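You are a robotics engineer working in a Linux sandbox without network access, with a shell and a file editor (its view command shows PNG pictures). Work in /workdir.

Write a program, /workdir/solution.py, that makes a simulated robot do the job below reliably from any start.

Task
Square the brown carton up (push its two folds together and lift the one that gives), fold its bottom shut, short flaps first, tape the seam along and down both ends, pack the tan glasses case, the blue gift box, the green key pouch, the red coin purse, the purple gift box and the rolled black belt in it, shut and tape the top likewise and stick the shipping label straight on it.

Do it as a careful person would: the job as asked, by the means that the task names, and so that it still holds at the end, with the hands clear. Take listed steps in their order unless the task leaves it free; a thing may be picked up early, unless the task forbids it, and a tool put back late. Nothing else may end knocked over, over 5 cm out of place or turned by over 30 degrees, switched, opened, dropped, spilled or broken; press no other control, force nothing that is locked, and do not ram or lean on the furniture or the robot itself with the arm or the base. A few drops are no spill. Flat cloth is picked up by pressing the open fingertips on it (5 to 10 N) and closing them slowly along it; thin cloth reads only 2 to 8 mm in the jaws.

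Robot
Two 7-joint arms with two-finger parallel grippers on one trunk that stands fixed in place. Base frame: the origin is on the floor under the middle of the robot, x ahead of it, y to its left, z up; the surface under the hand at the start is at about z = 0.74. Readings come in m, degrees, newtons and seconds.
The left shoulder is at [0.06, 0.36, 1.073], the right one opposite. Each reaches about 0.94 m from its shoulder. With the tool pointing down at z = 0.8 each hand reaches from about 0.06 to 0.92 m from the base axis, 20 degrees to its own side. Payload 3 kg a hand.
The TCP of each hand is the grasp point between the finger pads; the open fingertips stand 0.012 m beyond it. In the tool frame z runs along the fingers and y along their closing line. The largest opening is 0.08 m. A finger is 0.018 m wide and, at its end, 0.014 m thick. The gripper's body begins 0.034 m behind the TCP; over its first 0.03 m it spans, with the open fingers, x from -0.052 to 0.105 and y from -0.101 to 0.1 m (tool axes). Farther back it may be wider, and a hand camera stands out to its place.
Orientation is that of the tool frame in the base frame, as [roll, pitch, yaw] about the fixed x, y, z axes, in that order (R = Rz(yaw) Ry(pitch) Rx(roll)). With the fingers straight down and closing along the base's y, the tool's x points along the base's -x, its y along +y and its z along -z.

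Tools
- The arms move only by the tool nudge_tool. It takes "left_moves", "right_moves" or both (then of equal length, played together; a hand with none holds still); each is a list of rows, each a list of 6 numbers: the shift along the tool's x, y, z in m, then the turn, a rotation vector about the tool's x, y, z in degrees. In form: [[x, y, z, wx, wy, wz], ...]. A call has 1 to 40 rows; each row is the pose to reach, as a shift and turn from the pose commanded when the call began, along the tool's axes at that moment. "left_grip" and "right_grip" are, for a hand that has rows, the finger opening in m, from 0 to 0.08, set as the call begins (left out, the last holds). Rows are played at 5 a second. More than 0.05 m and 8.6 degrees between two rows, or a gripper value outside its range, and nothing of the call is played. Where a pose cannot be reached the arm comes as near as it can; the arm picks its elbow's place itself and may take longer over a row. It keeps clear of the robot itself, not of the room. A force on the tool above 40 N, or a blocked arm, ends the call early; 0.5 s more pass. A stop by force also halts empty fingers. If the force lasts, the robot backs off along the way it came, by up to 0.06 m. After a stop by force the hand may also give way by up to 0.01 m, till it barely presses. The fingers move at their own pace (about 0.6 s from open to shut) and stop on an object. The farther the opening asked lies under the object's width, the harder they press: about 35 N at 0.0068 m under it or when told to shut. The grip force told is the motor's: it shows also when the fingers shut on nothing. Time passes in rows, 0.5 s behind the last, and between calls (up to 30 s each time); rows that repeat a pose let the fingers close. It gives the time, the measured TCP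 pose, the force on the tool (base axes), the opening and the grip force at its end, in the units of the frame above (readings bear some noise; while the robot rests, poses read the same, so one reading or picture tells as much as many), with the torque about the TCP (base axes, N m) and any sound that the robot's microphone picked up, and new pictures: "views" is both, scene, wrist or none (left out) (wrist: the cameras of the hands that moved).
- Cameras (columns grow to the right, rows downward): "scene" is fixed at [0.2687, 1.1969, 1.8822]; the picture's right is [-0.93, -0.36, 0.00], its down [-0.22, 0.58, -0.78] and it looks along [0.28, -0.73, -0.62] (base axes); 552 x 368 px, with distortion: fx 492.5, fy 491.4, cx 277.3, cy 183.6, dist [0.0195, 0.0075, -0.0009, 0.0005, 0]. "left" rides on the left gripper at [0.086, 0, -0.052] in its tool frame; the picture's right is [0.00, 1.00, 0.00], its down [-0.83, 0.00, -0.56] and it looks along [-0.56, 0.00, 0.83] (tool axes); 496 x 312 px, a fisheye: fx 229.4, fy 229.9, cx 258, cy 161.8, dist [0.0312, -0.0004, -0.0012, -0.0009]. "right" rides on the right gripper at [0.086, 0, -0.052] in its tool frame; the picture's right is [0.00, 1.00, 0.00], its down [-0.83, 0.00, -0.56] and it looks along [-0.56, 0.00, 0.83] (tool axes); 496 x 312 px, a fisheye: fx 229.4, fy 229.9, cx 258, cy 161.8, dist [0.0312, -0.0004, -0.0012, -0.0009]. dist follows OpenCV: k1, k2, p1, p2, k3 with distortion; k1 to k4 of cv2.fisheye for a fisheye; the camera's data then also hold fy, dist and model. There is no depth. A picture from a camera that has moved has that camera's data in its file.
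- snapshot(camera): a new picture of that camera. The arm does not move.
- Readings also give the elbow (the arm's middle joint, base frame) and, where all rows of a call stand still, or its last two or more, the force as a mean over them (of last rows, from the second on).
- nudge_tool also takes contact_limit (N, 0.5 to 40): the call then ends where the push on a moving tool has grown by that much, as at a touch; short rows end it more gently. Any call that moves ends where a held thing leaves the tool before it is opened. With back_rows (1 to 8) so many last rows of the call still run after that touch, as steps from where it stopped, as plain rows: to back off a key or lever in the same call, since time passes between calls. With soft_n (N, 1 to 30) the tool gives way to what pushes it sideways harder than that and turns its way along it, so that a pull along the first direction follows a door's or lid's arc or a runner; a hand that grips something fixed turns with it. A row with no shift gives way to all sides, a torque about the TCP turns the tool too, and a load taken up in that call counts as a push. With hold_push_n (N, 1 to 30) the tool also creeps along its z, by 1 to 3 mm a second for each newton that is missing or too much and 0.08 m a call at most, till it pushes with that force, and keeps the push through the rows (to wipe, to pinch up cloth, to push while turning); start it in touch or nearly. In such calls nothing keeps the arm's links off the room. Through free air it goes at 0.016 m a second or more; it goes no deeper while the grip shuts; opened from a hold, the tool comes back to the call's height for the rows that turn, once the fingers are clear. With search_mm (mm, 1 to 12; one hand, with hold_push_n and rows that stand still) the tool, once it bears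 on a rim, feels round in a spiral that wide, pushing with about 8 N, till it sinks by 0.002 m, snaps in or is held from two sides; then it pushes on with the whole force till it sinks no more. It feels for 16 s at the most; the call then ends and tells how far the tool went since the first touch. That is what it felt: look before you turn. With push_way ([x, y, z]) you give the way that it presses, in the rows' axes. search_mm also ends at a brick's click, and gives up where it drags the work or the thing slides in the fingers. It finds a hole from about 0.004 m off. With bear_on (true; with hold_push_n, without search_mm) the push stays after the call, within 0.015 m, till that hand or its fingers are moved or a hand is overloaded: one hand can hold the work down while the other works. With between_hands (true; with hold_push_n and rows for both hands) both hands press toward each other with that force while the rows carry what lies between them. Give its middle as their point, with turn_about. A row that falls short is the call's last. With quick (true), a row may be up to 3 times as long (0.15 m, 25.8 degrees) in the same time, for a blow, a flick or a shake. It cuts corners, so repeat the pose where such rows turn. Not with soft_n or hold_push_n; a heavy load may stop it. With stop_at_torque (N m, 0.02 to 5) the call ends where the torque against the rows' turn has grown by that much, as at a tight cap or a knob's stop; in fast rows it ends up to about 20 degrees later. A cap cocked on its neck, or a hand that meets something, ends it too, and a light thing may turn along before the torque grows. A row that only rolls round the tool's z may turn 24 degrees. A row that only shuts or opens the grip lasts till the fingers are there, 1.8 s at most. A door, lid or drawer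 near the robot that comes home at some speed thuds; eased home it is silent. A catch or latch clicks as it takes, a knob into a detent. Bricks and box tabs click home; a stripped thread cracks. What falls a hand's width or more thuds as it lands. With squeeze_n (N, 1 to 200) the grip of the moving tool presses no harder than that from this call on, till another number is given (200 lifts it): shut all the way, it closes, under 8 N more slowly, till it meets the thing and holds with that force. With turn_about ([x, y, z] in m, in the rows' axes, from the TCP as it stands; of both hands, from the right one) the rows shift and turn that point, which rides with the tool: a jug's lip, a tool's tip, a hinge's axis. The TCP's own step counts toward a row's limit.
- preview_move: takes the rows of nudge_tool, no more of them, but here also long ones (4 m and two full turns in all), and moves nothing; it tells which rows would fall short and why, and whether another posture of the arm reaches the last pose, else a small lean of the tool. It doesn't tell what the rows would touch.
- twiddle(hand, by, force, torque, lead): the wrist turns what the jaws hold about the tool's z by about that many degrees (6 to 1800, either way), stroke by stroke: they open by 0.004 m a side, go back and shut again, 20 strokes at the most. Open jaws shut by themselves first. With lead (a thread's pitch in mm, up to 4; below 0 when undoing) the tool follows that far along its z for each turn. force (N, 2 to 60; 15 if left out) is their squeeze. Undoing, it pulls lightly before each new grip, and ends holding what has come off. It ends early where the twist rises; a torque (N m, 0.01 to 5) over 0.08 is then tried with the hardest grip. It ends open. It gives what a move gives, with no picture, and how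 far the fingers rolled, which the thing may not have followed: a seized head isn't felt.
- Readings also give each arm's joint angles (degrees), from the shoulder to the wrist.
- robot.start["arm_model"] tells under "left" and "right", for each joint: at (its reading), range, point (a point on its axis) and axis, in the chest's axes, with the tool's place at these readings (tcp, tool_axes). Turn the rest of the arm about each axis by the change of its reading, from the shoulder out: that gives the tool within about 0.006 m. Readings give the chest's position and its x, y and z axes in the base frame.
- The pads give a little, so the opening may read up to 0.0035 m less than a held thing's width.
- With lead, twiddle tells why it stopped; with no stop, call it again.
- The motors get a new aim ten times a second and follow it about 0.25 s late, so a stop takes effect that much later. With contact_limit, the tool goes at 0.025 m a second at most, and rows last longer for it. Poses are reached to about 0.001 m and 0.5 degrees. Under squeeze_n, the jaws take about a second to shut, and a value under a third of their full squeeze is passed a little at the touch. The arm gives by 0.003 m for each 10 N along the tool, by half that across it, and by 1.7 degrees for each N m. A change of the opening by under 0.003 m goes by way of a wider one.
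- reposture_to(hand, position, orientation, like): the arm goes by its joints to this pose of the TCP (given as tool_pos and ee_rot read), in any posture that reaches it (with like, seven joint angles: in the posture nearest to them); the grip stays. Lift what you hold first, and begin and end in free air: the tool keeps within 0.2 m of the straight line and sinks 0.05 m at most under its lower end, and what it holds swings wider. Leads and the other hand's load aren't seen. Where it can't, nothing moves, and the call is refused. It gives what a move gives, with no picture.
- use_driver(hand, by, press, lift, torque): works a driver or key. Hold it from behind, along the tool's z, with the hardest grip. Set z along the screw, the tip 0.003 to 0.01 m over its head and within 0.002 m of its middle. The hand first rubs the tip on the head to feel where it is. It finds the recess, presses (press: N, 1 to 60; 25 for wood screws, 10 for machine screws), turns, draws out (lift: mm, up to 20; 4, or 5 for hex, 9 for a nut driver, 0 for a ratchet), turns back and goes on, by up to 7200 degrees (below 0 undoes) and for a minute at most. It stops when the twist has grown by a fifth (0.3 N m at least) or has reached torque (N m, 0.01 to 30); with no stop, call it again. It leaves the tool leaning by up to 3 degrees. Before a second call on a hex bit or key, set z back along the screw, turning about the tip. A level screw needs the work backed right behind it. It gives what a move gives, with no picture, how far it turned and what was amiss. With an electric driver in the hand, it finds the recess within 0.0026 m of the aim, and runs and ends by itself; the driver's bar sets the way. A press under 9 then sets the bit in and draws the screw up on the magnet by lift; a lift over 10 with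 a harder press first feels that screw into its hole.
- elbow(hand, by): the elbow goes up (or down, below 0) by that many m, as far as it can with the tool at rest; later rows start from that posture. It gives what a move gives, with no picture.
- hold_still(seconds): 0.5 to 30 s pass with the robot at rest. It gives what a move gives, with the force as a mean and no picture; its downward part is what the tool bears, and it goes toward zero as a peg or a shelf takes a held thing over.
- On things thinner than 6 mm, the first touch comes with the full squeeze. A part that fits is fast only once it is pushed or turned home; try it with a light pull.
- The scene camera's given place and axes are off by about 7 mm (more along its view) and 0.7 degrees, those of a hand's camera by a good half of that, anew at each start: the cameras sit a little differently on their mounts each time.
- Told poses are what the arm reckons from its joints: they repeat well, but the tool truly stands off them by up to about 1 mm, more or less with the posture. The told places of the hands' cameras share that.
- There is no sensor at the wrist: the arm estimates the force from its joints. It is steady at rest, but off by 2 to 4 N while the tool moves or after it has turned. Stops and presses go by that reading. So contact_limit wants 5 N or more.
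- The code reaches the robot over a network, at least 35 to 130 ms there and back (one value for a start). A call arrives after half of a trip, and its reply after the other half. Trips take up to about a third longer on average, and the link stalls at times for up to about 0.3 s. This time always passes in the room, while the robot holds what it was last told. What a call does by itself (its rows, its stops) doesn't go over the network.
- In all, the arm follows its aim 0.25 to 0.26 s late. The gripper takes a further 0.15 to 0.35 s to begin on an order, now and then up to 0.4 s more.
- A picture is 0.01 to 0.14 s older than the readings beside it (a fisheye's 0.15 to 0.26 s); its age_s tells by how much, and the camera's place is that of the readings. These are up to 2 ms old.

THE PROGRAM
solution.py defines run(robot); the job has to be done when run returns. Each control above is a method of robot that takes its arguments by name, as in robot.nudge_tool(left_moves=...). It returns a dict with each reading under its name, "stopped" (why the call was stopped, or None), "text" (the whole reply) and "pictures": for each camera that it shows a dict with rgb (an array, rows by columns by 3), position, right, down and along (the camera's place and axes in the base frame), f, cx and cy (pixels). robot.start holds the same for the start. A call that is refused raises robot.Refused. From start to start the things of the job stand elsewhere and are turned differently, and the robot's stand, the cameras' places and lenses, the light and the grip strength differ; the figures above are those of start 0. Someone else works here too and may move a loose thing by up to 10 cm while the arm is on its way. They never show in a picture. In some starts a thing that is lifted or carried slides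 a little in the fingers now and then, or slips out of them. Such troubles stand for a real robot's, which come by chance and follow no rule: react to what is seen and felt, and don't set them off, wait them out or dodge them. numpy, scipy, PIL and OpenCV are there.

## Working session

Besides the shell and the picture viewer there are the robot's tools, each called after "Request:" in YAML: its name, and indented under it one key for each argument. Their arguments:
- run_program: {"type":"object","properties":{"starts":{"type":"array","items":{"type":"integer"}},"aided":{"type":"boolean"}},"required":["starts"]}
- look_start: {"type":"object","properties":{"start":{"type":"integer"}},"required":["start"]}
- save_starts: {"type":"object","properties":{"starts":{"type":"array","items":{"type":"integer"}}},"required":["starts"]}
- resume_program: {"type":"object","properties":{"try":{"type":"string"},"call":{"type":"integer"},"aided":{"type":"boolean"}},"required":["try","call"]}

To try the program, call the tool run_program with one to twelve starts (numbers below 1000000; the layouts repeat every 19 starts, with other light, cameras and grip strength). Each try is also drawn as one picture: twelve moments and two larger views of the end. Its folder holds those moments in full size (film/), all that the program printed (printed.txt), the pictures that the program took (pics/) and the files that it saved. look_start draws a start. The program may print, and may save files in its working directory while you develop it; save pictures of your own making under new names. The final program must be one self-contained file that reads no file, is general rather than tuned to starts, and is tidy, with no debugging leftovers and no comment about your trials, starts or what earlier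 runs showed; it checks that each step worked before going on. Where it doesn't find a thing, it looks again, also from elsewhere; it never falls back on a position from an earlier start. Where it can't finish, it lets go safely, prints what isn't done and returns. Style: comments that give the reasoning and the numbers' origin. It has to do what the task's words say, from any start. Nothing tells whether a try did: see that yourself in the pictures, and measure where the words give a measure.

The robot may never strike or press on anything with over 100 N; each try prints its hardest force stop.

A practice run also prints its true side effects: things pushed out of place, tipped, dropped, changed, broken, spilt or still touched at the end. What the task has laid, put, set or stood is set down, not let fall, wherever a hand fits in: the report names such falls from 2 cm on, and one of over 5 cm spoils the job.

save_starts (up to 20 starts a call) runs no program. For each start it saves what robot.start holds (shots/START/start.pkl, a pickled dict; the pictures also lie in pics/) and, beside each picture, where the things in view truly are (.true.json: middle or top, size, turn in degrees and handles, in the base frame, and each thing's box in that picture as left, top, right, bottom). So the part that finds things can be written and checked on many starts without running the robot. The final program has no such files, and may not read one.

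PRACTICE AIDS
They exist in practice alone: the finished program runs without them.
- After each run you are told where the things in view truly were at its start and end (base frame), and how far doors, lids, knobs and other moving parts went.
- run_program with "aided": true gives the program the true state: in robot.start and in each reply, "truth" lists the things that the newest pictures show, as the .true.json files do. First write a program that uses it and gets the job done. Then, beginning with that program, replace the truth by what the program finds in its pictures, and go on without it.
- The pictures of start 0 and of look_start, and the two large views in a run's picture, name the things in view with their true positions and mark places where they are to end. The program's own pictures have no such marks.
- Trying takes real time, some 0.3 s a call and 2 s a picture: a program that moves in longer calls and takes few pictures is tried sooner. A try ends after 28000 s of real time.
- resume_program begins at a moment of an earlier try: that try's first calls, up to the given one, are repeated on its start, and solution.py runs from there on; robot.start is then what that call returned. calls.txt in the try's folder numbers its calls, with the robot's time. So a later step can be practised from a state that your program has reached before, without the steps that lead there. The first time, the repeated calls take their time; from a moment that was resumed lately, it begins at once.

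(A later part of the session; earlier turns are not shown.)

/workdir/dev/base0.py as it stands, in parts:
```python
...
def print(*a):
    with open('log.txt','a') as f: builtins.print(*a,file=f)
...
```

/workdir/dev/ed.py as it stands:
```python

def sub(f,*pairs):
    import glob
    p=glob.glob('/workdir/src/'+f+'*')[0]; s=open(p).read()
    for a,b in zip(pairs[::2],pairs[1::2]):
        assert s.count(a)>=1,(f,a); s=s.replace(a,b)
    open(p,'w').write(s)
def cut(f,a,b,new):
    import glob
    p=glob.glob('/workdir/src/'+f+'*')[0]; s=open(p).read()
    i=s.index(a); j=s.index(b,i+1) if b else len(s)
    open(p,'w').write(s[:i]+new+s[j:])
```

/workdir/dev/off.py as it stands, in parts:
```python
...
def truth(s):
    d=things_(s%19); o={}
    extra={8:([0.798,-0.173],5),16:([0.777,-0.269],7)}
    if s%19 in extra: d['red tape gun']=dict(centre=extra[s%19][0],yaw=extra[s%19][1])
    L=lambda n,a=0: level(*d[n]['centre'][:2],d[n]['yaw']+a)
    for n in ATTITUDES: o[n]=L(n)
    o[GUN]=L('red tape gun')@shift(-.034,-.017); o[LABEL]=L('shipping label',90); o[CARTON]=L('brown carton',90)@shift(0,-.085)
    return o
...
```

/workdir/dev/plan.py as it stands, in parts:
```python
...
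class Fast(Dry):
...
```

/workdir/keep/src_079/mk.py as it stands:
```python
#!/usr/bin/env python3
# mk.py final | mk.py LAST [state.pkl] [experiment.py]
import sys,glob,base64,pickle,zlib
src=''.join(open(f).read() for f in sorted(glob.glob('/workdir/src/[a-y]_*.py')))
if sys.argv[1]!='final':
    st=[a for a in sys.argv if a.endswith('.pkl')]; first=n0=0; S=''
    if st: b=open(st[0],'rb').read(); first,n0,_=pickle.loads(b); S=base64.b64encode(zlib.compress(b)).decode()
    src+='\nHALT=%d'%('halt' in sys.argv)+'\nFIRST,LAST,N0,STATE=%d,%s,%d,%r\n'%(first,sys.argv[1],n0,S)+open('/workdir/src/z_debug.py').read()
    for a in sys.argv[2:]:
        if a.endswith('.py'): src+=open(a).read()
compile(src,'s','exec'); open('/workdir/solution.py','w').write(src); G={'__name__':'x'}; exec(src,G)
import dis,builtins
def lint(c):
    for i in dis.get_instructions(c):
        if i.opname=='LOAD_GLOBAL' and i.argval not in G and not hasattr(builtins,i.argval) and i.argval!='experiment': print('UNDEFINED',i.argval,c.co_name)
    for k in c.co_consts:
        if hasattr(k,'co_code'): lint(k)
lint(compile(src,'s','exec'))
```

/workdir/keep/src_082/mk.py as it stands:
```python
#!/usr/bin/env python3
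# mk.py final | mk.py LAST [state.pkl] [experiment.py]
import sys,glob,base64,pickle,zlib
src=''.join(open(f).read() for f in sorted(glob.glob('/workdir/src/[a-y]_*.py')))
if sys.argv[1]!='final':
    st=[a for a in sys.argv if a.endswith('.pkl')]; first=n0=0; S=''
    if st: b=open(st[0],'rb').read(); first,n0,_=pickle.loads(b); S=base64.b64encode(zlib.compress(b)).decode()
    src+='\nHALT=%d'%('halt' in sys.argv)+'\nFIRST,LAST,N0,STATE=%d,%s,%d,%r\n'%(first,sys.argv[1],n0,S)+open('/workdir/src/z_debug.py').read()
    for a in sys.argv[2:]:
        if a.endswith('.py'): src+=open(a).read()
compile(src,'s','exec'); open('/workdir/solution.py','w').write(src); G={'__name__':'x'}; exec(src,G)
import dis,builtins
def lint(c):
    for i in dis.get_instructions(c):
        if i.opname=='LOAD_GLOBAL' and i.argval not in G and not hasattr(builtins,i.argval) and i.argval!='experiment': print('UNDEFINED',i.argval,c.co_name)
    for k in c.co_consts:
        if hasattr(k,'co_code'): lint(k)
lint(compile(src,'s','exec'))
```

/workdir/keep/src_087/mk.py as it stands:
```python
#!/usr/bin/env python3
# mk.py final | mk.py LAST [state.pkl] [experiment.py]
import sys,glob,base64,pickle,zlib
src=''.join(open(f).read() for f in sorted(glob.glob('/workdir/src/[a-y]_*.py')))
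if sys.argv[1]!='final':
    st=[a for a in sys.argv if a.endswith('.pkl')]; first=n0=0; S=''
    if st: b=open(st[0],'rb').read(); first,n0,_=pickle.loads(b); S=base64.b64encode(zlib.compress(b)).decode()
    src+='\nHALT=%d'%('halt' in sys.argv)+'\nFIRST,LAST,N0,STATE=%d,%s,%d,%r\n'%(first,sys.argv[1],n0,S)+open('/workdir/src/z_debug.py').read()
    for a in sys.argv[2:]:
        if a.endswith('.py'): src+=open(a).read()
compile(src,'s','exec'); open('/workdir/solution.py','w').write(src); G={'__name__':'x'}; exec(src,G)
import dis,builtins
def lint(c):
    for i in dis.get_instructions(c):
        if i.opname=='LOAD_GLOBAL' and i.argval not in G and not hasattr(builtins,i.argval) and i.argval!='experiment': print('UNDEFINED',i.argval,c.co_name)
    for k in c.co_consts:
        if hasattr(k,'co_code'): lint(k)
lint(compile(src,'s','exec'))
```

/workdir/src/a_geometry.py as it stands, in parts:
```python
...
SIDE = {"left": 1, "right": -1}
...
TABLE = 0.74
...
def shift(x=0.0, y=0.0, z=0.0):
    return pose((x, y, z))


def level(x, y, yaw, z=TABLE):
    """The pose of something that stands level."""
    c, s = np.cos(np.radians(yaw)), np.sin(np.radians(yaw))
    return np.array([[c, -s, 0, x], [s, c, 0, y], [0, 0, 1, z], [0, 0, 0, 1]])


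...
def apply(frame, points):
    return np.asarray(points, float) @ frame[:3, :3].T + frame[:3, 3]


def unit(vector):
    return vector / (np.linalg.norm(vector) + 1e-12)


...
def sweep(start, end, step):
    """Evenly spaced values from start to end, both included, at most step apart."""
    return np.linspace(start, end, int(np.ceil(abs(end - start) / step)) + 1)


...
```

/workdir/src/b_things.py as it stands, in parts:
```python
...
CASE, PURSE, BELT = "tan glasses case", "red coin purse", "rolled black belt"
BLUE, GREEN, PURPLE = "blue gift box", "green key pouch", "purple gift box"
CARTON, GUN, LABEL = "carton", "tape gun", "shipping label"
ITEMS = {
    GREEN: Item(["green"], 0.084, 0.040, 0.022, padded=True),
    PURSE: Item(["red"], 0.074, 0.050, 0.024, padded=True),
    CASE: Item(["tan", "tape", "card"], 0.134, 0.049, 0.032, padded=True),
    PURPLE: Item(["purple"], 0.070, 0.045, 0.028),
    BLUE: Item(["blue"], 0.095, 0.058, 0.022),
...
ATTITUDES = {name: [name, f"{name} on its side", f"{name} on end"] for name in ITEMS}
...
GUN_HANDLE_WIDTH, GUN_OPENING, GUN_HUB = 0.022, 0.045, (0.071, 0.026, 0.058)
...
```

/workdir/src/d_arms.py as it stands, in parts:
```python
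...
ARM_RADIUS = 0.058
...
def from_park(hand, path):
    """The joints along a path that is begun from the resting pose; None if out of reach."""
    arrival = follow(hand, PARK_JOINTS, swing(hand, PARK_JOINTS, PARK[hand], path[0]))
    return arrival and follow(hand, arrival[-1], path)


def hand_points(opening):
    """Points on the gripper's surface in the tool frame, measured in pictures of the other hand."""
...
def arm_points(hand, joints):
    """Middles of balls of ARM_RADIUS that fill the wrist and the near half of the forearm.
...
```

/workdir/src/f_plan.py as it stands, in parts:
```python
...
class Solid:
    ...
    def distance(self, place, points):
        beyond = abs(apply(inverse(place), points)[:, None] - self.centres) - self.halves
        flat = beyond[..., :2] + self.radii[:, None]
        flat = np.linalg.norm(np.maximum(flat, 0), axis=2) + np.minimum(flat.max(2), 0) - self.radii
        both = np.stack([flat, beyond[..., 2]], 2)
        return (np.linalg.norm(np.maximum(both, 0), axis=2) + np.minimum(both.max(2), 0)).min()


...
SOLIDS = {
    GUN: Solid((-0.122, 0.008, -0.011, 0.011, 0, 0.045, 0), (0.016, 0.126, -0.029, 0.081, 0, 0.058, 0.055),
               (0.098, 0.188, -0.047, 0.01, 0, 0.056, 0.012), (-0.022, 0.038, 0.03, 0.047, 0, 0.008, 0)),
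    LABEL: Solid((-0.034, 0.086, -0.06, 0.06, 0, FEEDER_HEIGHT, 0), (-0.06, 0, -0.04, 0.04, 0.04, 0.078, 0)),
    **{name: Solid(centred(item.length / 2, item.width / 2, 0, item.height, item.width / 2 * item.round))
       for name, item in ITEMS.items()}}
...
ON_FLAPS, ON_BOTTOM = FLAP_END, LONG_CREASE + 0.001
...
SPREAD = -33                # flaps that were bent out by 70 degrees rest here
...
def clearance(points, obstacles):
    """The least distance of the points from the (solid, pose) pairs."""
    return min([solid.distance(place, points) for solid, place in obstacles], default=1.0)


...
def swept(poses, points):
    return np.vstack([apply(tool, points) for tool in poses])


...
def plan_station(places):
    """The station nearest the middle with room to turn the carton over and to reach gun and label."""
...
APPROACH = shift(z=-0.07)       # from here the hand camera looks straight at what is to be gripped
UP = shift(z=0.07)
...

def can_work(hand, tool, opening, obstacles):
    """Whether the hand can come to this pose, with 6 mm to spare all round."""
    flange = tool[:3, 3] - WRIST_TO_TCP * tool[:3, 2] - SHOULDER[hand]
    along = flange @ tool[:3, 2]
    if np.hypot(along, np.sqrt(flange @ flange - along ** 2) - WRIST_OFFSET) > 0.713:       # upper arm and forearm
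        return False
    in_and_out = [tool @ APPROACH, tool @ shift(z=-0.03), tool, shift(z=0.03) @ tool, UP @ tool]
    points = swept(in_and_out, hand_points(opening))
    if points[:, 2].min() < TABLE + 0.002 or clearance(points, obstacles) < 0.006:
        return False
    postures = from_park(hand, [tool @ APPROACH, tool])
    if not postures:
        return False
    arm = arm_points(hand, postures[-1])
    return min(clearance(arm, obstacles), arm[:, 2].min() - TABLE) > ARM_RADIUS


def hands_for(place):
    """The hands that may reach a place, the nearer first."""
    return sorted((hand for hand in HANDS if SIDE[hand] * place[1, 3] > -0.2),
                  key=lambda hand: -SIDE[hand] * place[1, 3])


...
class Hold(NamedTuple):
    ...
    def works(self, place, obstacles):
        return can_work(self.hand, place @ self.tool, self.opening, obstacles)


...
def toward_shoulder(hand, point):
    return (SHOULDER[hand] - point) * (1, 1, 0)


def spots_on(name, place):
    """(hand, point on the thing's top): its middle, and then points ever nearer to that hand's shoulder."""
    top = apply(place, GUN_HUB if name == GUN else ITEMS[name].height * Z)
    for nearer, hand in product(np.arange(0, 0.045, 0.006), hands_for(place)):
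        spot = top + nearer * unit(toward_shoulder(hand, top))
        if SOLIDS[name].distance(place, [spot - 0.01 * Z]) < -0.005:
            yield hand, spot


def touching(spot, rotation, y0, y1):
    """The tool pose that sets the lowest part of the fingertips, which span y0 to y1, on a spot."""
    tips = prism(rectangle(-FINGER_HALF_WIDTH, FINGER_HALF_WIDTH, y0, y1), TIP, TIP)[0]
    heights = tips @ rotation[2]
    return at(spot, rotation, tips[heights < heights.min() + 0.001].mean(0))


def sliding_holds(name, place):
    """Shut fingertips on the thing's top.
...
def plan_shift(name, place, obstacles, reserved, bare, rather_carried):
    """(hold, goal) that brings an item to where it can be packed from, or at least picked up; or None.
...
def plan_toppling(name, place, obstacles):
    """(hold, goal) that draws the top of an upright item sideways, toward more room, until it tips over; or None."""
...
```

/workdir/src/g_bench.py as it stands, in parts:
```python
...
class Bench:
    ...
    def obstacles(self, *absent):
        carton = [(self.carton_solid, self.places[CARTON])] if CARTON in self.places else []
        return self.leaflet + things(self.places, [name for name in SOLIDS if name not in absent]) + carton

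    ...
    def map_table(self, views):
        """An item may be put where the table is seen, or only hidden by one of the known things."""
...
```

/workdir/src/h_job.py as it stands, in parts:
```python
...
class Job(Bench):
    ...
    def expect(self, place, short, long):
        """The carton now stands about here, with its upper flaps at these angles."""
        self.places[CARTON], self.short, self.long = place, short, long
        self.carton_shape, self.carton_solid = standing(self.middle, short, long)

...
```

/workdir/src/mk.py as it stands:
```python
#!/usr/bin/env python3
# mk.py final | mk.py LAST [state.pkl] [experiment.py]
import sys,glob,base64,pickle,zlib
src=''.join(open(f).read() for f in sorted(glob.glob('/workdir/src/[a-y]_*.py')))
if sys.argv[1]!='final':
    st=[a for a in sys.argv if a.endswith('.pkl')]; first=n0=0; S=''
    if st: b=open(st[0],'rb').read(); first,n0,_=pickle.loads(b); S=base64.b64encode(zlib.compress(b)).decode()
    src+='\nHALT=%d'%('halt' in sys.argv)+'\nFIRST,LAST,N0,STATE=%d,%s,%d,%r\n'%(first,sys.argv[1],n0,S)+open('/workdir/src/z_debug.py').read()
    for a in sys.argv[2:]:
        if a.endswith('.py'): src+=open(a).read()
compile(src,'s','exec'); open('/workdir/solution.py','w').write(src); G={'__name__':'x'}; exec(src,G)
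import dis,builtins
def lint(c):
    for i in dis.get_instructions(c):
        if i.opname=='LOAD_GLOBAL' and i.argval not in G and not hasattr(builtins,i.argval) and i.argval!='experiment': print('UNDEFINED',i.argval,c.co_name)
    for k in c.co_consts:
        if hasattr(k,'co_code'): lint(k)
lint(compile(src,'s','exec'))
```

View /tmp/a.png

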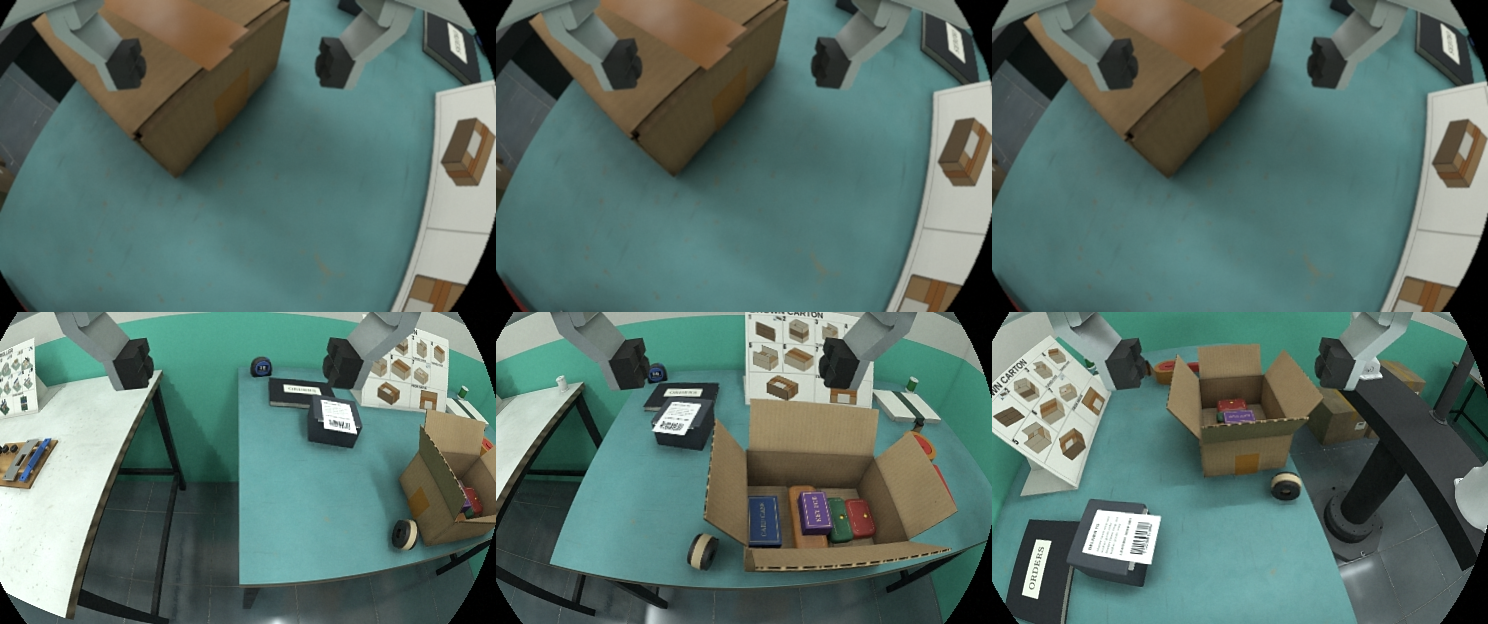

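```bash
cd /workdir && ls dev; nproc; cat src/g_bench.py
```

```text
bare.pkl
base0.py
belt1.py
cam0.py
colours.py
crop.py
dry.py
dry2.py
e1.py
e10.py
e11.py
e12.py
e13.py
e14.py
e15.py
e16.py
e17.py
e18.py
e19.py
e2.py
e20.py
e21.py
e22.py
e23.py
e24.py
e3.py
e30.py
e4.py
e5.py
e6.py
e7.py
e8.py
e9.py
ed.py
far.py
g.py
g1.py
g2.py
g3.py
g4.py
gun.py
gun1.py
inhand.py
last.sh
lay.py
mont.py
off.py
pics.py
plan.py
reach.py
review.py
s.sh
show.sh
step.sh
sum.sh
t1.py
t10.py
t11.py
t12.py
t13.py
t14.py
t15.py
t16.py
t17.py
t2.py
t3.py
t4.py
t5.py
t6.py
t7.py
t8.py
t9.py
x1.py
x2.py
x3.py
x4.py
x5.py
x6.py
x_drop.py
2
# ---------------------------------------------------------------------------- looking and travelling

def viewpoint(x, y, yaw, z=1.08):
    return pose((x, y, z), rot(Z, yaw) @ rot(Y, -8) @ DOWN)


# Pairs of poses for the left and the right hand. The first three cover the table, and with their
# different turns they calibrate the cameras; the others serve if something is not found.
SURVEY = [(viewpoint(0.55, 0.50, 0), viewpoint(0.55, -0.06, 0)),
          (viewpoint(0.55, 0.14, 0), viewpoint(0.55, -0.42, 0)),
          (viewpoint(0.72, 0.33, -100), viewpoint(0.72, -0.24, 100)),
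          (viewpoint(0.68, 0.30, 60, 1.12), viewpoint(0.68, -0.20, -60, 1.12)),
          (viewpoint(0.72, 0.58, -45, 1.12), viewpoint(0.72, -0.48, 45, 1.12))]
SHAPES = {GUN: GUN_SHAPE, LABEL: LABEL_SHAPE, **{name: item.shape for name, item in ITEMS.items()}}
# The share of its outline that must meet an edge: a thing in plain view has 0.8 to 1, a wrong match about 0.4.
FOUND, CLEAR = 0.55, 0.75
MOVED_AT_MOST = 0.13        # someone else may move a thing by 0.1 m


class Load(NamedTuple):
    """What a hand carries: where it was gripped, the opening that frees it, its corners in the tool frame."""
    name: str
    hand: str
    taken_at: np.ndarray
    opening: float
    corners: np.ndarray


class Bench:
    """Knows where the things on the table are, and takes the hands past them."""

    def __init__(self, robot):
        self.arms = Arms(robot)
        self.mounts = {hand: np.zeros(6) for hand in HANDS}
        self.places = {}
        self.carton_shape, self.carton_solid = FLAT_SHAPE, FLAT_SOLID
        self.bare, self.leaflet = None, []
        self.load = None

    def shape(self, name):
        return self.carton_shape if name == CARTON else SHAPES[name]

    def obstacles(self, *absent):
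        carton = [(self.carton_solid, self.places[CARTON])] if CARTON in self.places else []
        return self.leaflet + things(self.places, [name for name in SOLIDS if name not in absent]) + carton

    def route(self, hand, goal, load):
        """Up, across and down, as low as the things allow, so that a load has not far to fall."""
        start, points = self.arms.aim[hand], np.vstack([hand_points(0.08), *load])
        obstacles = self.obstacles(self.load and self.load.name)

        def raised(tool, room):     # an empty hand has no need to be so low
            lowest = apply(tool, points)[:, 2].min() if len(load) else tool[2, 3] - 0.06
            return shift(z=max(0, TABLE + room - lowest)) @ tool

        for room in np.arange(0.021, 0.56, 0.03):
            ends = [raised(tool, room) for tool in (start, goal)]
            way = [ends[0]] + [raised(tool, room) for tool in swing(hand, self.arms.joints(hand), *ends)]
            passed = swept(subdivide(way, 0.02, 10), points)
            if passed[:, 2].min() > TABLE + 0.015 and clearance(passed, obstacles) > 0.018:
                break
        return way + [goal]

    def travel(self, goals, load=(), step=0.048, turn=8.4, **options):
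        """Through free air to these poses; load holds points of what is carried, in the tool frame."""
        def go():       # two still rows at the end, since pictures are up to 0.26 s old
            routes = {hand: self.route(hand, goal, load) for hand, goal in goals.items()}
            self.arms.move(routes, step, turn, rest=2, **options)

        try:
            go()
        except OutOfReach:      # an arm is wound up from its last work
            for hand in goals:
                self.arms.straighten(hand)
            go()
        for hand in goals:
            self.arms.settle(hand)

    def park(self, *hands):
        away = {hand: PARK[hand] for hand in hands if offset(self.arms.aim[hand], PARK[hand], 0.01) > 0.03}
        if away:
            self.travel(away, grip=0.08)
        for hand in hands:
            self.arms.straighten(hand)

    def look(self, *hands):
        return [View(self.arms.robot.snapshot(camera=hand)["pictures"][hand], hand,
                     self.arms.tool(hand), self.arms.opening(hand), self.mounts, self.load) for hand in hands]

    def find(self, name, views, near=None, raised=0.0):
        """(support, pose) of the best match for a thing, anywhere or near a pose; support 0 if there is none.

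        An item that lies on other things, raised above the table by about so much, may be tilted too.
        """
        if name in ITEMS:
            yaws = [0] if ITEMS[name].round else np.arange(-90, 90, 15)
        elif near is not None:
            yaws = yaw_of(near) + np.arange(-36, 37, 6)
        else:
            yaws = np.arange(-180, 180, 8) if name == GUN else np.arange(-90, 90, 5)
        if near is None:
            allowed = self.bare if raised else True
        else:
            allowed = np.hypot(MAP_X[:, None] - near[0, 3], MAP_Y - near[1, 3]) < MOVED_AT_MOST
        shape, reaches = self.shape(name), (16, 8, 4, 2) if name == CARTON or raised else (8, 4, 2)
        best, tried = (0, None), []
        for score, coarse in search(views, shape, yaws, allowed, name in ITEMS and not raised, raised):
            if score > 0.25 and best[0] < CLEAR and all(offset(coarse, other, 0.001) > 0.025 for other in tried):
                tried.append(coarse)
                (place,), (support,) = fit(views, [(shape, coarse)], reaches, tilting=raised > 0)
                if support > best[0] and place[2, 2] > cos(50):     # tilted farther, it is in another attitude
                    best = support, place
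        return best

    def overview(self):
        """Ever more views of the whole table."""
        views = []
        for count, poses in enumerate(SURVEY, 1):
            self.travel(dict(zip(HANDS, poses)), grip=0.08)
            views += self.look(*HANDS)
            if count >= 3:
                yield views

    def survey(self, names):
        """Look over the whole table for these things, from more places until all are seen clearly."""
        for views in self.overview():
            found = {name: self.find(name, views, None if name in ITEMS else self.places.get(name)) for name in names}
            if not self.places:     # the first look, before which the cameras' mounts are not known
                seen = {name: (self.shape(name), place) for name, (support, place) in found.items() if support}
                if seen:
                    fit(views, seen.values(), (12, 5, 2), calibrate=True)
                found = {name: self.find(name, views) for name in names}
            if all(support > CLEAR for support, _ in found.values()):
                break
        missing = [name for name in names if found[name][0] < FOUND]
        if missing:
            raise Trouble("not seen on the table: " + ", ".join(missing))
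        self.places.update({name: place for name, (_, place) in found.items()})
        return views

    def map_table(self, views):
        """An item may be put where the table is seen, or only hidden by one of the known things."""
        covered = np.zeros((len(MAP_X), len(MAP_Y)), np.uint8)
        for solid, place in self.obstacles():
            cv2.fillConvexPoly(covered, cv2.convexHull(np.column_stack(cells(apply(place, solid.rim))[::-1])), 1)
        beside, behind = (cv2.dilate(covered, np.ones((size, size))) > 0 for size in (5, 21))
        seen = patches((colour_map(views, ["table"])[0] > 0.5) | beside)
        table = seen == seen[cells(self.places[CARTON][:3, 3])]     # the floor has nearly the same colour
        rows, columns = np.flatnonzero(table.sum(1) > 150), np.flatnonzero(table.sum(0) > 40)
        top = np.zeros_like(table)
        top[rows[0] + 3:, columns[0] + 5:columns[-1] - 5] = True    # 12 to 20 mm off the edges
        self.bare = top & ((seen > 0) | behind)
        self.bare[rows[0]:] |= beside[rows[0]:]

    def find_leaflet(self, views):
        """Of all that lies along the back of the table only the leaflet is tall. It is the one wide white thing."""
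        white = patches((colour_map(views, ["white", "grey"])[0] > 0.5) & ~self.bare & (MAP_X > 0.88)[:, None])
        for rows, columns in (np.nonzero(white == patch) for patch in set(white[-1]) - {0}):
            if np.ptp(MAP_Y[columns]) > 0.33:
                self.leaflet = [tent_card(np.column_stack([MAP_X[rows], MAP_Y[columns], np.full(len(rows), TABLE)]))]

    def locate(self, name, views):
        """Update a thing's place from close views. Gives how far it was off, or None if it is not seen."""
        known, shape = self.places[name], self.shape(name)
        (place,), (support,) = fit(views, [(shape, known)], (12, 5, 2))
        if support < CLEAR:
            support, place = max((support, place), self.find(name, views, known), key=lambda option: option[0])
        if support < FOUND:
            return None
        if name in ITEMS and ITEMS[name].round:
            place[:3, :3] = known[:3, :3]
        self.places[name] = place
        return offset(place, known, 0.001)

    def visit(self, name, viewpoints, **options):
        """Look at a thing from poses that are given in its frame, until they see it where it is thought to be."""
        for _ in range(4):
            self.travel({hand: self.places[name] @ tool for hand, tool in viewpoints.items()}, **options)
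            off = self.locate(name, self.look(*viewpoints))
            if off is None:
                self.survey([name])
            elif off < 0.04:
                return
        raise Trouble(f"the {name} is not seen clearly")

    def over_carton(self):
        """Both hands look down on the carton from its two sides, so that all its outline is in view."""
        height = max(0.30, (self.carton_solid.centres + self.carton_solid.halves)[:, 2].max() + 0.14)
        square = inverse(self.places[CARTON]) @ level(*self.places[CARTON][:2, 3], 0)
        return {hand: square @ pose((-0.03, 0.19 * SIDE[hand], height), rot(Z, -80 * SIDE[hand]) @ DOWN)
                for hand in HANDS}

    def watch_carton(self):
        self.visit(CARTON, self.over_carton(), grip=0.08)
```

```bash
cd /workdir && cat > dev/belt2.py <<'EOF'
exec(open('/workdir/dev/plan.py').read().split("def sim")[0])
from collections import Counter
k=361%19; j=Fast(truth(k)); j.k=k; j.places.update(j.P); j.map_table(None); j.station=plan_station(j.places)
j.middle=ON_BOTTOM; j.expect(level(.646,-.001,-93),SPREAD,SPREAD)
for n in ATTITUDES: del j.places[n]
A=ATTITUDES[BELT][1]; ob=j.obstacles(A); P=level(.589,.186,-20)
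C=Counter(); t0=time.process_time()
for h in islice(sliding_holds(A,P),6*18*24):
    tool=P@h.tool; lean=round(np.degrees(np.arccos(-tool[2,2])))
    pts=swept([tool @ APPROACH, tool @ shift(z=-0.03), tool], hand_points(h.opening))
    if pts[:,2].min()<TABLE+.002: C[lean,'table']+=1; continue
    if clearance(pts,ob)<.006: C[lean,'in']+=1; continue
    up=clearance(swept([shift(z=.03)@tool,UP@tool],hand_points(h.opening)),ob)<.006
    po=from_park(h.hand,[tool@APPROACH,tool])
    if not po: C[lean,'ik']+=1; continue
    arm=arm_points(h.hand,po[-1])
    if min(clearance(arm,ob),arm[:,2].min()-TABLE)<ARM_RADIUS: C[lean,'arm']+=1; continue
    C[lean,'uponly' if up else 'ok']+=1
    print(h.hand,lean,'up' if up else 'OK','z',np.round(tool[:3,2],2),'x',np.round(tool[:3,0],2),round(clearance(pts,ob),3),round(clearance(apply(tool@APPROACH,hand_points(.08)),ob),3))
print(sorted(C.items()),time.process_time()-t0)
EOF
OMP_NUM_THREADS=1 timeout 100 python3 dev/belt2.py | tail -50
```

```text
left 46 up z [-0.12 -0.71 -0.69] x [-0.14  0.71 -0.69] 0.006 0.052
left 46 up z [ 0.12 -0.71 -0.69] x [ 0.14  0.71 -0.69] 0.006 0.049
left 52 up z [-0.39 -0.68 -0.62] x [-0.17  0.71 -0.68] 0.006 0.053
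left 52 up z [-0.39 -0.68 -0.62] x [ 0.07  0.64 -0.76] 0.007 0.046
left 52 up z [-0.14 -0.78 -0.62] x [-0.62  0.55 -0.56] 0.008 0.035
left 52 up z [-0.14 -0.78 -0.62] x [-0.4   0.61 -0.68] 0.01 0.046
left 52 up z [-0.14 -0.78 -0.62] x [-0.15  0.63 -0.76] 0.015 0.058
left 52 up z [-0.14 -0.78 -0.62] x [ 0.11  0.61 -0.79] 0.013 0.051
left 52 up z [ 0.14 -0.78 -0.62] x [-0.4  -0.61  0.68] 0.007 0.045
left 52 up z [ 0.14 -0.78 -0.62] x [-0.77  0.31 -0.56] 0.006 0.028
left 52 up z [ 0.14 -0.78 -0.62] x [-0.58  0.44 -0.68] 0.008 0.039
left 52 up z [ 0.14 -0.78 -0.62] x [ 0.4   0.61 -0.68] 0.01 0.045
left 52 up z [ 0.14 -0.78 -0.62] x [ 0.15  0.63 -0.76] 0.015 0.056
left 52 up z [ 0.14 -0.78 -0.62] x [-0.36  0.54 -0.76] 0.008 0.051
left 52 up z [ 0.14 -0.78 -0.62] x [-0.11  0.61 -0.79] 0.013 0.057
left 52 up z [ 0.39 -0.68 -0.62] x [-0.39 -0.73  0.56] 0.006 0.044
left 52 up z [ 0.39 -0.68 -0.62] x [ 0.17  0.71 -0.68] 0.006 0.055
left 52 up z [ 0.39 -0.68 -0.62] x [-0.07  0.64 -0.76] 0.009 0.053
left 52 up z [ 0.39 -0.68 -0.62] x [-0.31  0.53 -0.79] 0.007 0.051
[((15, 'in'), 432), ((25, 'in'), 432), ((33, 'in'), 432), ((40, 'in'), 432), ((46, 'in'), 430), ((46, 'uponly'), 2), ((52, 'ik'), 1), ((52, 'in'), 414), ((52, 'uponly'), 17)] 3.275726404
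```

```bash
cd /workdir && cat > /tmp/e.py <<'EOF'
exec(open('/workdir/dev/ed.py').read())
sub('f_','''def can_work(hand, tool, opening, obstacles):
    """Whether the hand can come to this pose, with 6 mm to spare all round."""
''','''def can_work(hand, tool, opening, obstacles, lifts=True):
    """Whether the hand can come to this pose and leave it, with 6 mm to spare all round.

    A hand that lifts nothing backs out before it rises, and so may reach in under a spread flap.
    """
''','''    in_and_out = [tool @ APPROACH, tool @ shift(z=-0.03), tool, shift(z=0.03) @ tool, UP @ tool]
    points = swept(in_and_out, hand_points(opening))
    if points[:, 2].min() < TABLE + 0.002 or clearance(points, obstacles) < 0.006:
        return False
''','''    points = hand_points(opening)
    way_in = swept([tool @ APPROACH, tool @ shift(z=-0.03), tool], points)
    if way_in[:, 2].min() < TABLE + 0.002 or clearance(way_in, obstacles) < 0.006:
        return False
    if clearance(swept([shift(z=0.03) @ tool, UP @ tool], points), obstacles) < 0.006:
        backed_out = [shift(z=z) @ tool @ APPROACH for z in sweep(0, 0.14, 0.035)]
        if lifts or clearance(swept(backed_out, hand_points(0.08)), obstacles) < 0.006:
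            return False
''','''        return can_work(self.hand, place @ self.tool, self.opening, obstacles)
''','''        return can_work(self.hand, place @ self.tool, self.opening, obstacles, self.width > 0)
''','''    """(hand, point on the thing's top): its middle, and then points ever nearer to that hand's shoulder."""
    top = apply(place, GUN_HUB if name == GUN else ITEMS[name].height * Z)
    for nearer, hand in product(np.arange(0, 0.045, 0.006), hands_for(place)):
        spot = top + nearer * unit(toward_shoulder(hand, top))
        if SOLIDS[name].distance(place, [spot - 0.01 * Z]) < -0.005:
            yield hand, spot
''','''    """(hand, point on the thing's top): its middle, and then points ever nearer to that hand's shoulder.

    Last comes the point farthest to the nearer hand's side, which may stick out from under a flap.
    """
    def on_top(spot):
        return SOLIDS[name].distance(place, [spot - 0.01 * Z]) < -0.005

    top, hands = apply(place, GUN_HUB if name == GUN else ITEMS[name].height * Z), hands_for(place)
    for nearer, hand in product(np.arange(0, 0.045, 0.006), hands):
        spot = top + nearer * unit(toward_shoulder(hand, top))
        if on_top(spot):
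            yield hand, spot
    around = (top + place[:3, :2] @ way for way in product(sweep(-0.036, 0.036, 0.004), repeat=2))
    yield hands[0], max(filter(on_top, around), key=lambda spot: SIDE[hands[0]] * spot[1], default=top)
''')
EOF
python3 /tmp/e.py; sed -n 1,40p dev/plan.py; grep -n "class Item" -A22 src/b_things.py
```

```text
# planner only: plan.py "range(..)": k<1000: real layout k%19 jittered (k>=500: plus a moved item); k>=1000 random mixtures with a moved item
exec(open('/workdir/dev/dry.py').read().split("if __name__")[0])
class Fast(Dry):
    def travel(s,*a,**k): pass
    def park(s,*a): pass
    def note(s,*a): pass
FA.play=lambda s,rows,opt: s.aim.update(rows[-1])
def sim(k):
    global print
    print=lambda *a: None; t0=time.process_time(); r=np.random.default_rng(k)
    P=layout(k%19 if k<1000 else k); P={n:shift(*r.normal(size=2)*.002)@p@level(0,0,r.normal()*(2 if n in ITEMS else .7),0) for n,p in P.items()}
    j=Fast(P); o=''; j.k=k%19 if k<1000 else k; j.rng=r; j.victim=j.rng.choice(list(ATTITUDES)) if k>=500 else None
    for j.i,(t,f) in enumerate(j.steps()[:18]):
        try: f()
        except Trouble as e:
            import pickle; o='TROUBLE %d %s'%(j.i,e); pickle.dump(dict(places=j.places,bare=j.bare,leaflet=[(c.__dict__,p) for c,p in j.leaflet],i=j.i,station=j.station),open('/workdir/v/fail_%d.pkl'%k,'wb')); break
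    return k,time.process_time()-t0,j.shifts,o,j.notes
if __name__=='__main__':
    from multiprocessing import Pool
    R=[]
    for r in Pool(2).imap(sim,eval(sys.argv[1])):
        R.append(r)
        if r[3] or r[1]>60: print(r[0],r[0]%19,'t%.0f'%r[1],*r[2:],flush=True)
    print(len(R),'failed',sum(bool(r[3]) for r in R),'time %.1f shifts %.2f'%tuple(np.mean([r[1:3] for r in R],0)))
43:class Item:
44-    """A thing to pack. Its frame lies on the table under its middle, x along its length."""
45-
46-    def __init__(self, colours, length, width, height, padded=False):
47-        self.length, self.width, self.height = length, width, height
48-        self.round, self.padded = length == width, padded
49-        self.grip_height = 0.8 * height     # so high that the fingertips stay off the floor in a tilt
50-        if padded:                          # its rounded cover looks 2 mm larger all round than it grips
51-            part = prism(rounded(length + 0.004, width + 0.004, 0.013), 0.004, height - 0.004)
52-        elif self.round:
53-            part = prism(disc(0, 0, width / 2), 0, height)
54-        elif length == height:              # a round thing on its rim
55-            part = prism(disc(0, height / 2, height / 2), -width / 2, width / 2)[..., [0, 2, 1]]
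56-        else:
57-            part = prism(rectangle(-length / 2, length / 2, -width / 2, width / 2), 0, height)
58-        self.shape = Shape(colours, (0.25 * height, 0.75 * height), [part], 0.004)
59-
60-
61-CASE, PURSE, BELT = "tan glasses case", "red coin purse", "rolled black belt"
62-BLUE, GREEN, PURPLE = "blue gift box", "green key pouch", "purple gift box"
63-CARTON, GUN, LABEL = "carton", "tape gun", "shipping label"
64-ITEMS = {
65-    GREEN: Item(["green"], 0.084, 0.040, 0.022, padded=True),
```

```bash
cd /workdir && cat > /tmp/e.py <<'EOF'
exec(open('/workdir/dev/ed.py').read())
cut('f_','def spots_on(','def touching(','''def spots_on(name, place):
    """(hand, point on the thing's top): its middle, and then points ever nearer to that hand's shoulder.

    Last comes the point farthest to the nearer hand's side, which may stick out from under a flap.
    """
    top, hands = apply(place, GUN_HUB if name == GUN else ITEMS[name].height * Z), hands_for(place)
    steps = np.arange(0, 0.045, 0.006)
    nearer = [(hand, top + step * unit(toward_shoulder(hand, top))) for step, hand in product(steps, hands)]
    aside = [(hands[0], top + step * SIDE[hands[0]] * Y) for step in steps[1:]]
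    nearer, aside = ([(hand, spot) for hand, spot in spots if SOLIDS[name].distance(place, [spot - 0.01 * Z]) < -0.005]
                     for spots in (nearer, aside))
    return nearer + aside[-1:]


''')
EOF
python3 /tmp/e.py; grep -n "def touching" -B4 -A2 src/f_plan.py; cat > dev/land.py <<'EOF'
exec(open('/workdir/dev/plan.py').read().split("def sim")[0])
CASES=[(1,BELT,.589,.186,-20),(1,BELT,.62,.18,60),(0,BELT,.62,.185,0),(0,PURSE,.66,.18,30),(0,CASE,.65,.19,10),(0,BLUE,.62,-.19,20),(1,PURPLE,.64,-.185,10),(0,GREEN,.60,-.18,70)]
def sim(c):
    a,n,x,y,yaw=c
    k=361%19; j=Fast(truth(k)); j.k=k; j.places.update(j.P); j.map_table(None); j.station=plan_station(j.places)
    j.middle=ON_BOTTOM; j.expect(level(.646,-.001,-93),SPREAD,SPREAD)
    for m in ATTITUDES: del j.places[m]
    A=ATTITUDES[n][a]; P=level(x,y,yaw); j.places[A]=P; ob=j.obstacles(A); t0=time.process_time()
    if a: p=plan_toppling(A,P,ob)
    else: p=plan_shift(A,P,ob,ob[-1:],j.bare,[])
    o='NONE'
    if p:
        T=P@p[0].tool; o=(p[0].hand,p[0].width,'old' if can_work(p[0].hand,T,p[0].opening,ob) else 'new',np.round(T[:3,2],2),np.round(T[:3,0],2),np.round(p[1][:2,3],3))
    return c,o,round(time.process_time()-t0)
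if __name__=='__main__':
    from multiprocessing import Pool
    for r in Pool(2).imap(sim,CASES): print(*r,flush=True)
EOF
OMP_NUM_THREADS=1 timeout 200 python3 dev/land.py
```

```text
247-                     for spots in (nearer, aside))
248-    return nearer + aside[-1:]
249-
250-
251:def touching(spot, rotation, y0, y1):
252-    """The tool pose that sets the lowest part of the fingertips, which span y0 to y1, on a spot."""
253-    tips = prism(rectangle(-FINGER_HALF_WIDTH, FINGER_HALF_WIDTH, y0, y1), TIP, TIP)[0]
(1, 'rolled black belt', 0.589, 0.186, -20) ('left', 0.0, 'new', array([-0.12, -0.71, -0.69]), array([-0.14,  0.71, -0.69]), array([0.603, 0.224])) 3
(1, 'rolled black belt', 0.62, 0.18, 60) ('left', 0.0, 'old', array([-0.14, -0.78, -0.62]), array([-0.15,  0.63, -0.76]), array([0.655, 0.16 ])) 14
(0, 'rolled black belt', 0.62, 0.185, 0) ('left', 0.0, 'new', array([-0.32, -0.56, -0.77]), array([-0.1 ,  0.82, -0.56]), array([0.58 , 0.254])) 27
(0, 'red coin purse', 0.66, 0.18, 30) ('left', 0.0, 'new', array([-0.32, -0.56, -0.77]), array([-0.1 ,  0.82, -0.56]), array([0.7  , 0.249])) 27
(0, 'tan glasses case', 0.65, 0.19, 10) ('left', 0.0, 'new', array([-0.09, -0.54, -0.84]), array([-0.11,  0.84, -0.53]), array([0.65, 0.29])) 18
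(0, 'blue gift box', 0.62, -0.19, 20) ('right', 0.0, 'new', array([ 0.27,  0.47, -0.84]), array([-0.18, -0.83, -0.53]), array([ 0.599, -0.267])) 23
(1, 'purple gift box', 0.64, -0.185, 10) ('right', 0.0, 'new', array([ 0.55,  0.46, -0.69]), array([-0.35, -0.63, -0.69]), array([ 0.647, -0.222])) 2
(0, 'green key pouch', 0.6, -0.18, 70) ('right', 0.0, 'new', array([ 0.32,  0.56, -0.77]), array([ 0.1 , -0.82, -0.56]), array([ 0.6 , -0.28])) 19
```

```bash
cd /workdir && (OMP_NUM_THREADS=1 timeout 560 python3 dev/dry.py "range(19)") 2>&1 | tail -22; src/mk.py final; awk 'length>120' solution.py | head
```

```text
0 st-0.00 t46 sh5 1:l shipping@slide126 1, 2:l arm-carton@square_up224 -8 
1 st-0.00 t39 sh5 2:l arm-carton@square_up224 -5, 17:l arm-carton@pick87 -3 
2 st-0.00 t22 sh2 2:l arm-carton@square_up224 -8 
3 st-0.00 t23 sh3 2:l arm-carton@square_up224 -9 
4 st0.16 t30 sh3 2:l arm-carton@square_up224 -4 
5 st0.07 t20 sh2 2:l arm-carton@square_up224 -4 
6 st-0.00 t41 sh3 2:l arm-carton@square_up224 -8, 14:r j7@pack599 5 
7 st0.12 t24 sh2 2:l arm-carton@square_up224 -5 
8 st0.04 t33 sh3 2:l arm-carton@square_up224 -5 
9 st0.01 t44 sh4 2:l arm-carton@square_up224 -5 
10 st-0.00 t25 sh2 2:l arm-carton@square_up224 -9, 17:l shipping@pick94 0 
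11 st0.03 t23 sh3 2:l arm-carton@square_up224 -5 
12 st0.03 t30 sh3 2:l arm-carton@square_up224 -5 
13 st0.01 t26 sh3 2:l arm-carton@square_up224 -6 
14 st0.04 t26 sh3 2:l arm-carton@square_up224 -4 
15 st-0.00 t22 sh2 2:l arm-carton@square_up224 -7 
16 st-0.00 t14 sh1 2:l arm-carton@square_up224 -6 
17 st0.05 t20 sh2 2:l arm-carton@square_up224 -5 
18 st-0.00 t12 sh1 2:l arm-carton@square_up224 -7 
```

```bash
cd /workdir && cp solution.py keep/final_088.py && rm -rf keep/src_088 && cp -r src keep/src_088 && diff keep/final_087.py solution.py; python3 -c "import ast;ast.parse(open('/workdir/solution.py').read())"
```

```text
1040,1041c1040,1044
< def can_work(hand, tool, opening, obstacles):
<     """Whether the hand can come to this pose, with 6 mm to spare all round."""
---
> def can_work(hand, tool, opening, obstacles, lifts=True):
>     """Whether the hand can come to this pose and leave it, with 6 mm to spare all round.
> 
>     A hand that lifts nothing backs out before it rises, and so may reach in under a spread flap.
>     """
1046,1048c1049,1051
<     in_and_out = [tool @ APPROACH, tool @ shift(z=-0.03), tool, shift(z=0.03) @ tool, UP @ tool]
<     points = swept(in_and_out, hand_points(opening))
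<     if points[:, 2].min() < TABLE + 0.002 or clearance(points, obstacles) < 0.006:
---
>     points = hand_points(opening)
>     way_in = swept([tool @ APPROACH, tool @ shift(z=-0.03), tool], points)
>     if way_in[:, 2].min() < TABLE + 0.002 or clearance(way_in, obstacles) < 0.006:
1049a1053,1056
>     if clearance(swept([shift(z=0.03) @ tool, UP @ tool], points), obstacles) < 0.006:
>         backed_out = [shift(z=z) @ tool @ APPROACH for z in sweep(0, 0.14, 0.035)]
>         if lifts or clearance(swept(backed_out, hand_points(0.08)), obstacles) < 0.006:
>             return False
1077c1084
<         return can_work(self.hand, place @ self.tool, self.opening, obstacles)
---
>         return can_work(self.hand, place @ self.tool, self.opening, obstacles, self.width > 0)
1104,1109c1111,1121
<     """(hand, point on the thing's top): its middle, and then points ever nearer to that hand's shoulder."""
<     top = apply(place, GUN_HUB if name == GUN else ITEMS[name].height * Z)
<     for nearer, hand in product(np.arange(0, 0.045, 0.006), hands_for(place)):
<         spot = top + nearer * unit(toward_shoulder(hand, top))
<         if SOLIDS[name].distance(place, [spot - 0.01 * Z]) < -0.005:
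<             yield hand, spot
---
>     """(hand, point on the thing's top): its middle, and then points ever nearer to that hand's shoulder.
> 
>     Last comes the point farthest to the nearer hand's side, which may stick out from under a flap.
>     """
>     top, hands = apply(place, GUN_HUB if name == GUN else ITEMS[name].height * Z), hands_for(place)
>     steps = np.arange(0, 0.045, 0.006)
>     nearer = [(hand, top + step * unit(toward_shoulder(hand, top))) for step, hand in product(steps, hands)]
>     aside = [(hands[0], top + step * SIDE[hands[0]] * Y) for step in steps[1:]]
>     nearer, aside = ([(hand, spot) for hand, spot in spots if SOLIDS[name].distance(place, [spot - 0.01 * Z]) < -0.005]
>                      for spots in (nearer, aside))
>     return nearer + aside[-1:]
```

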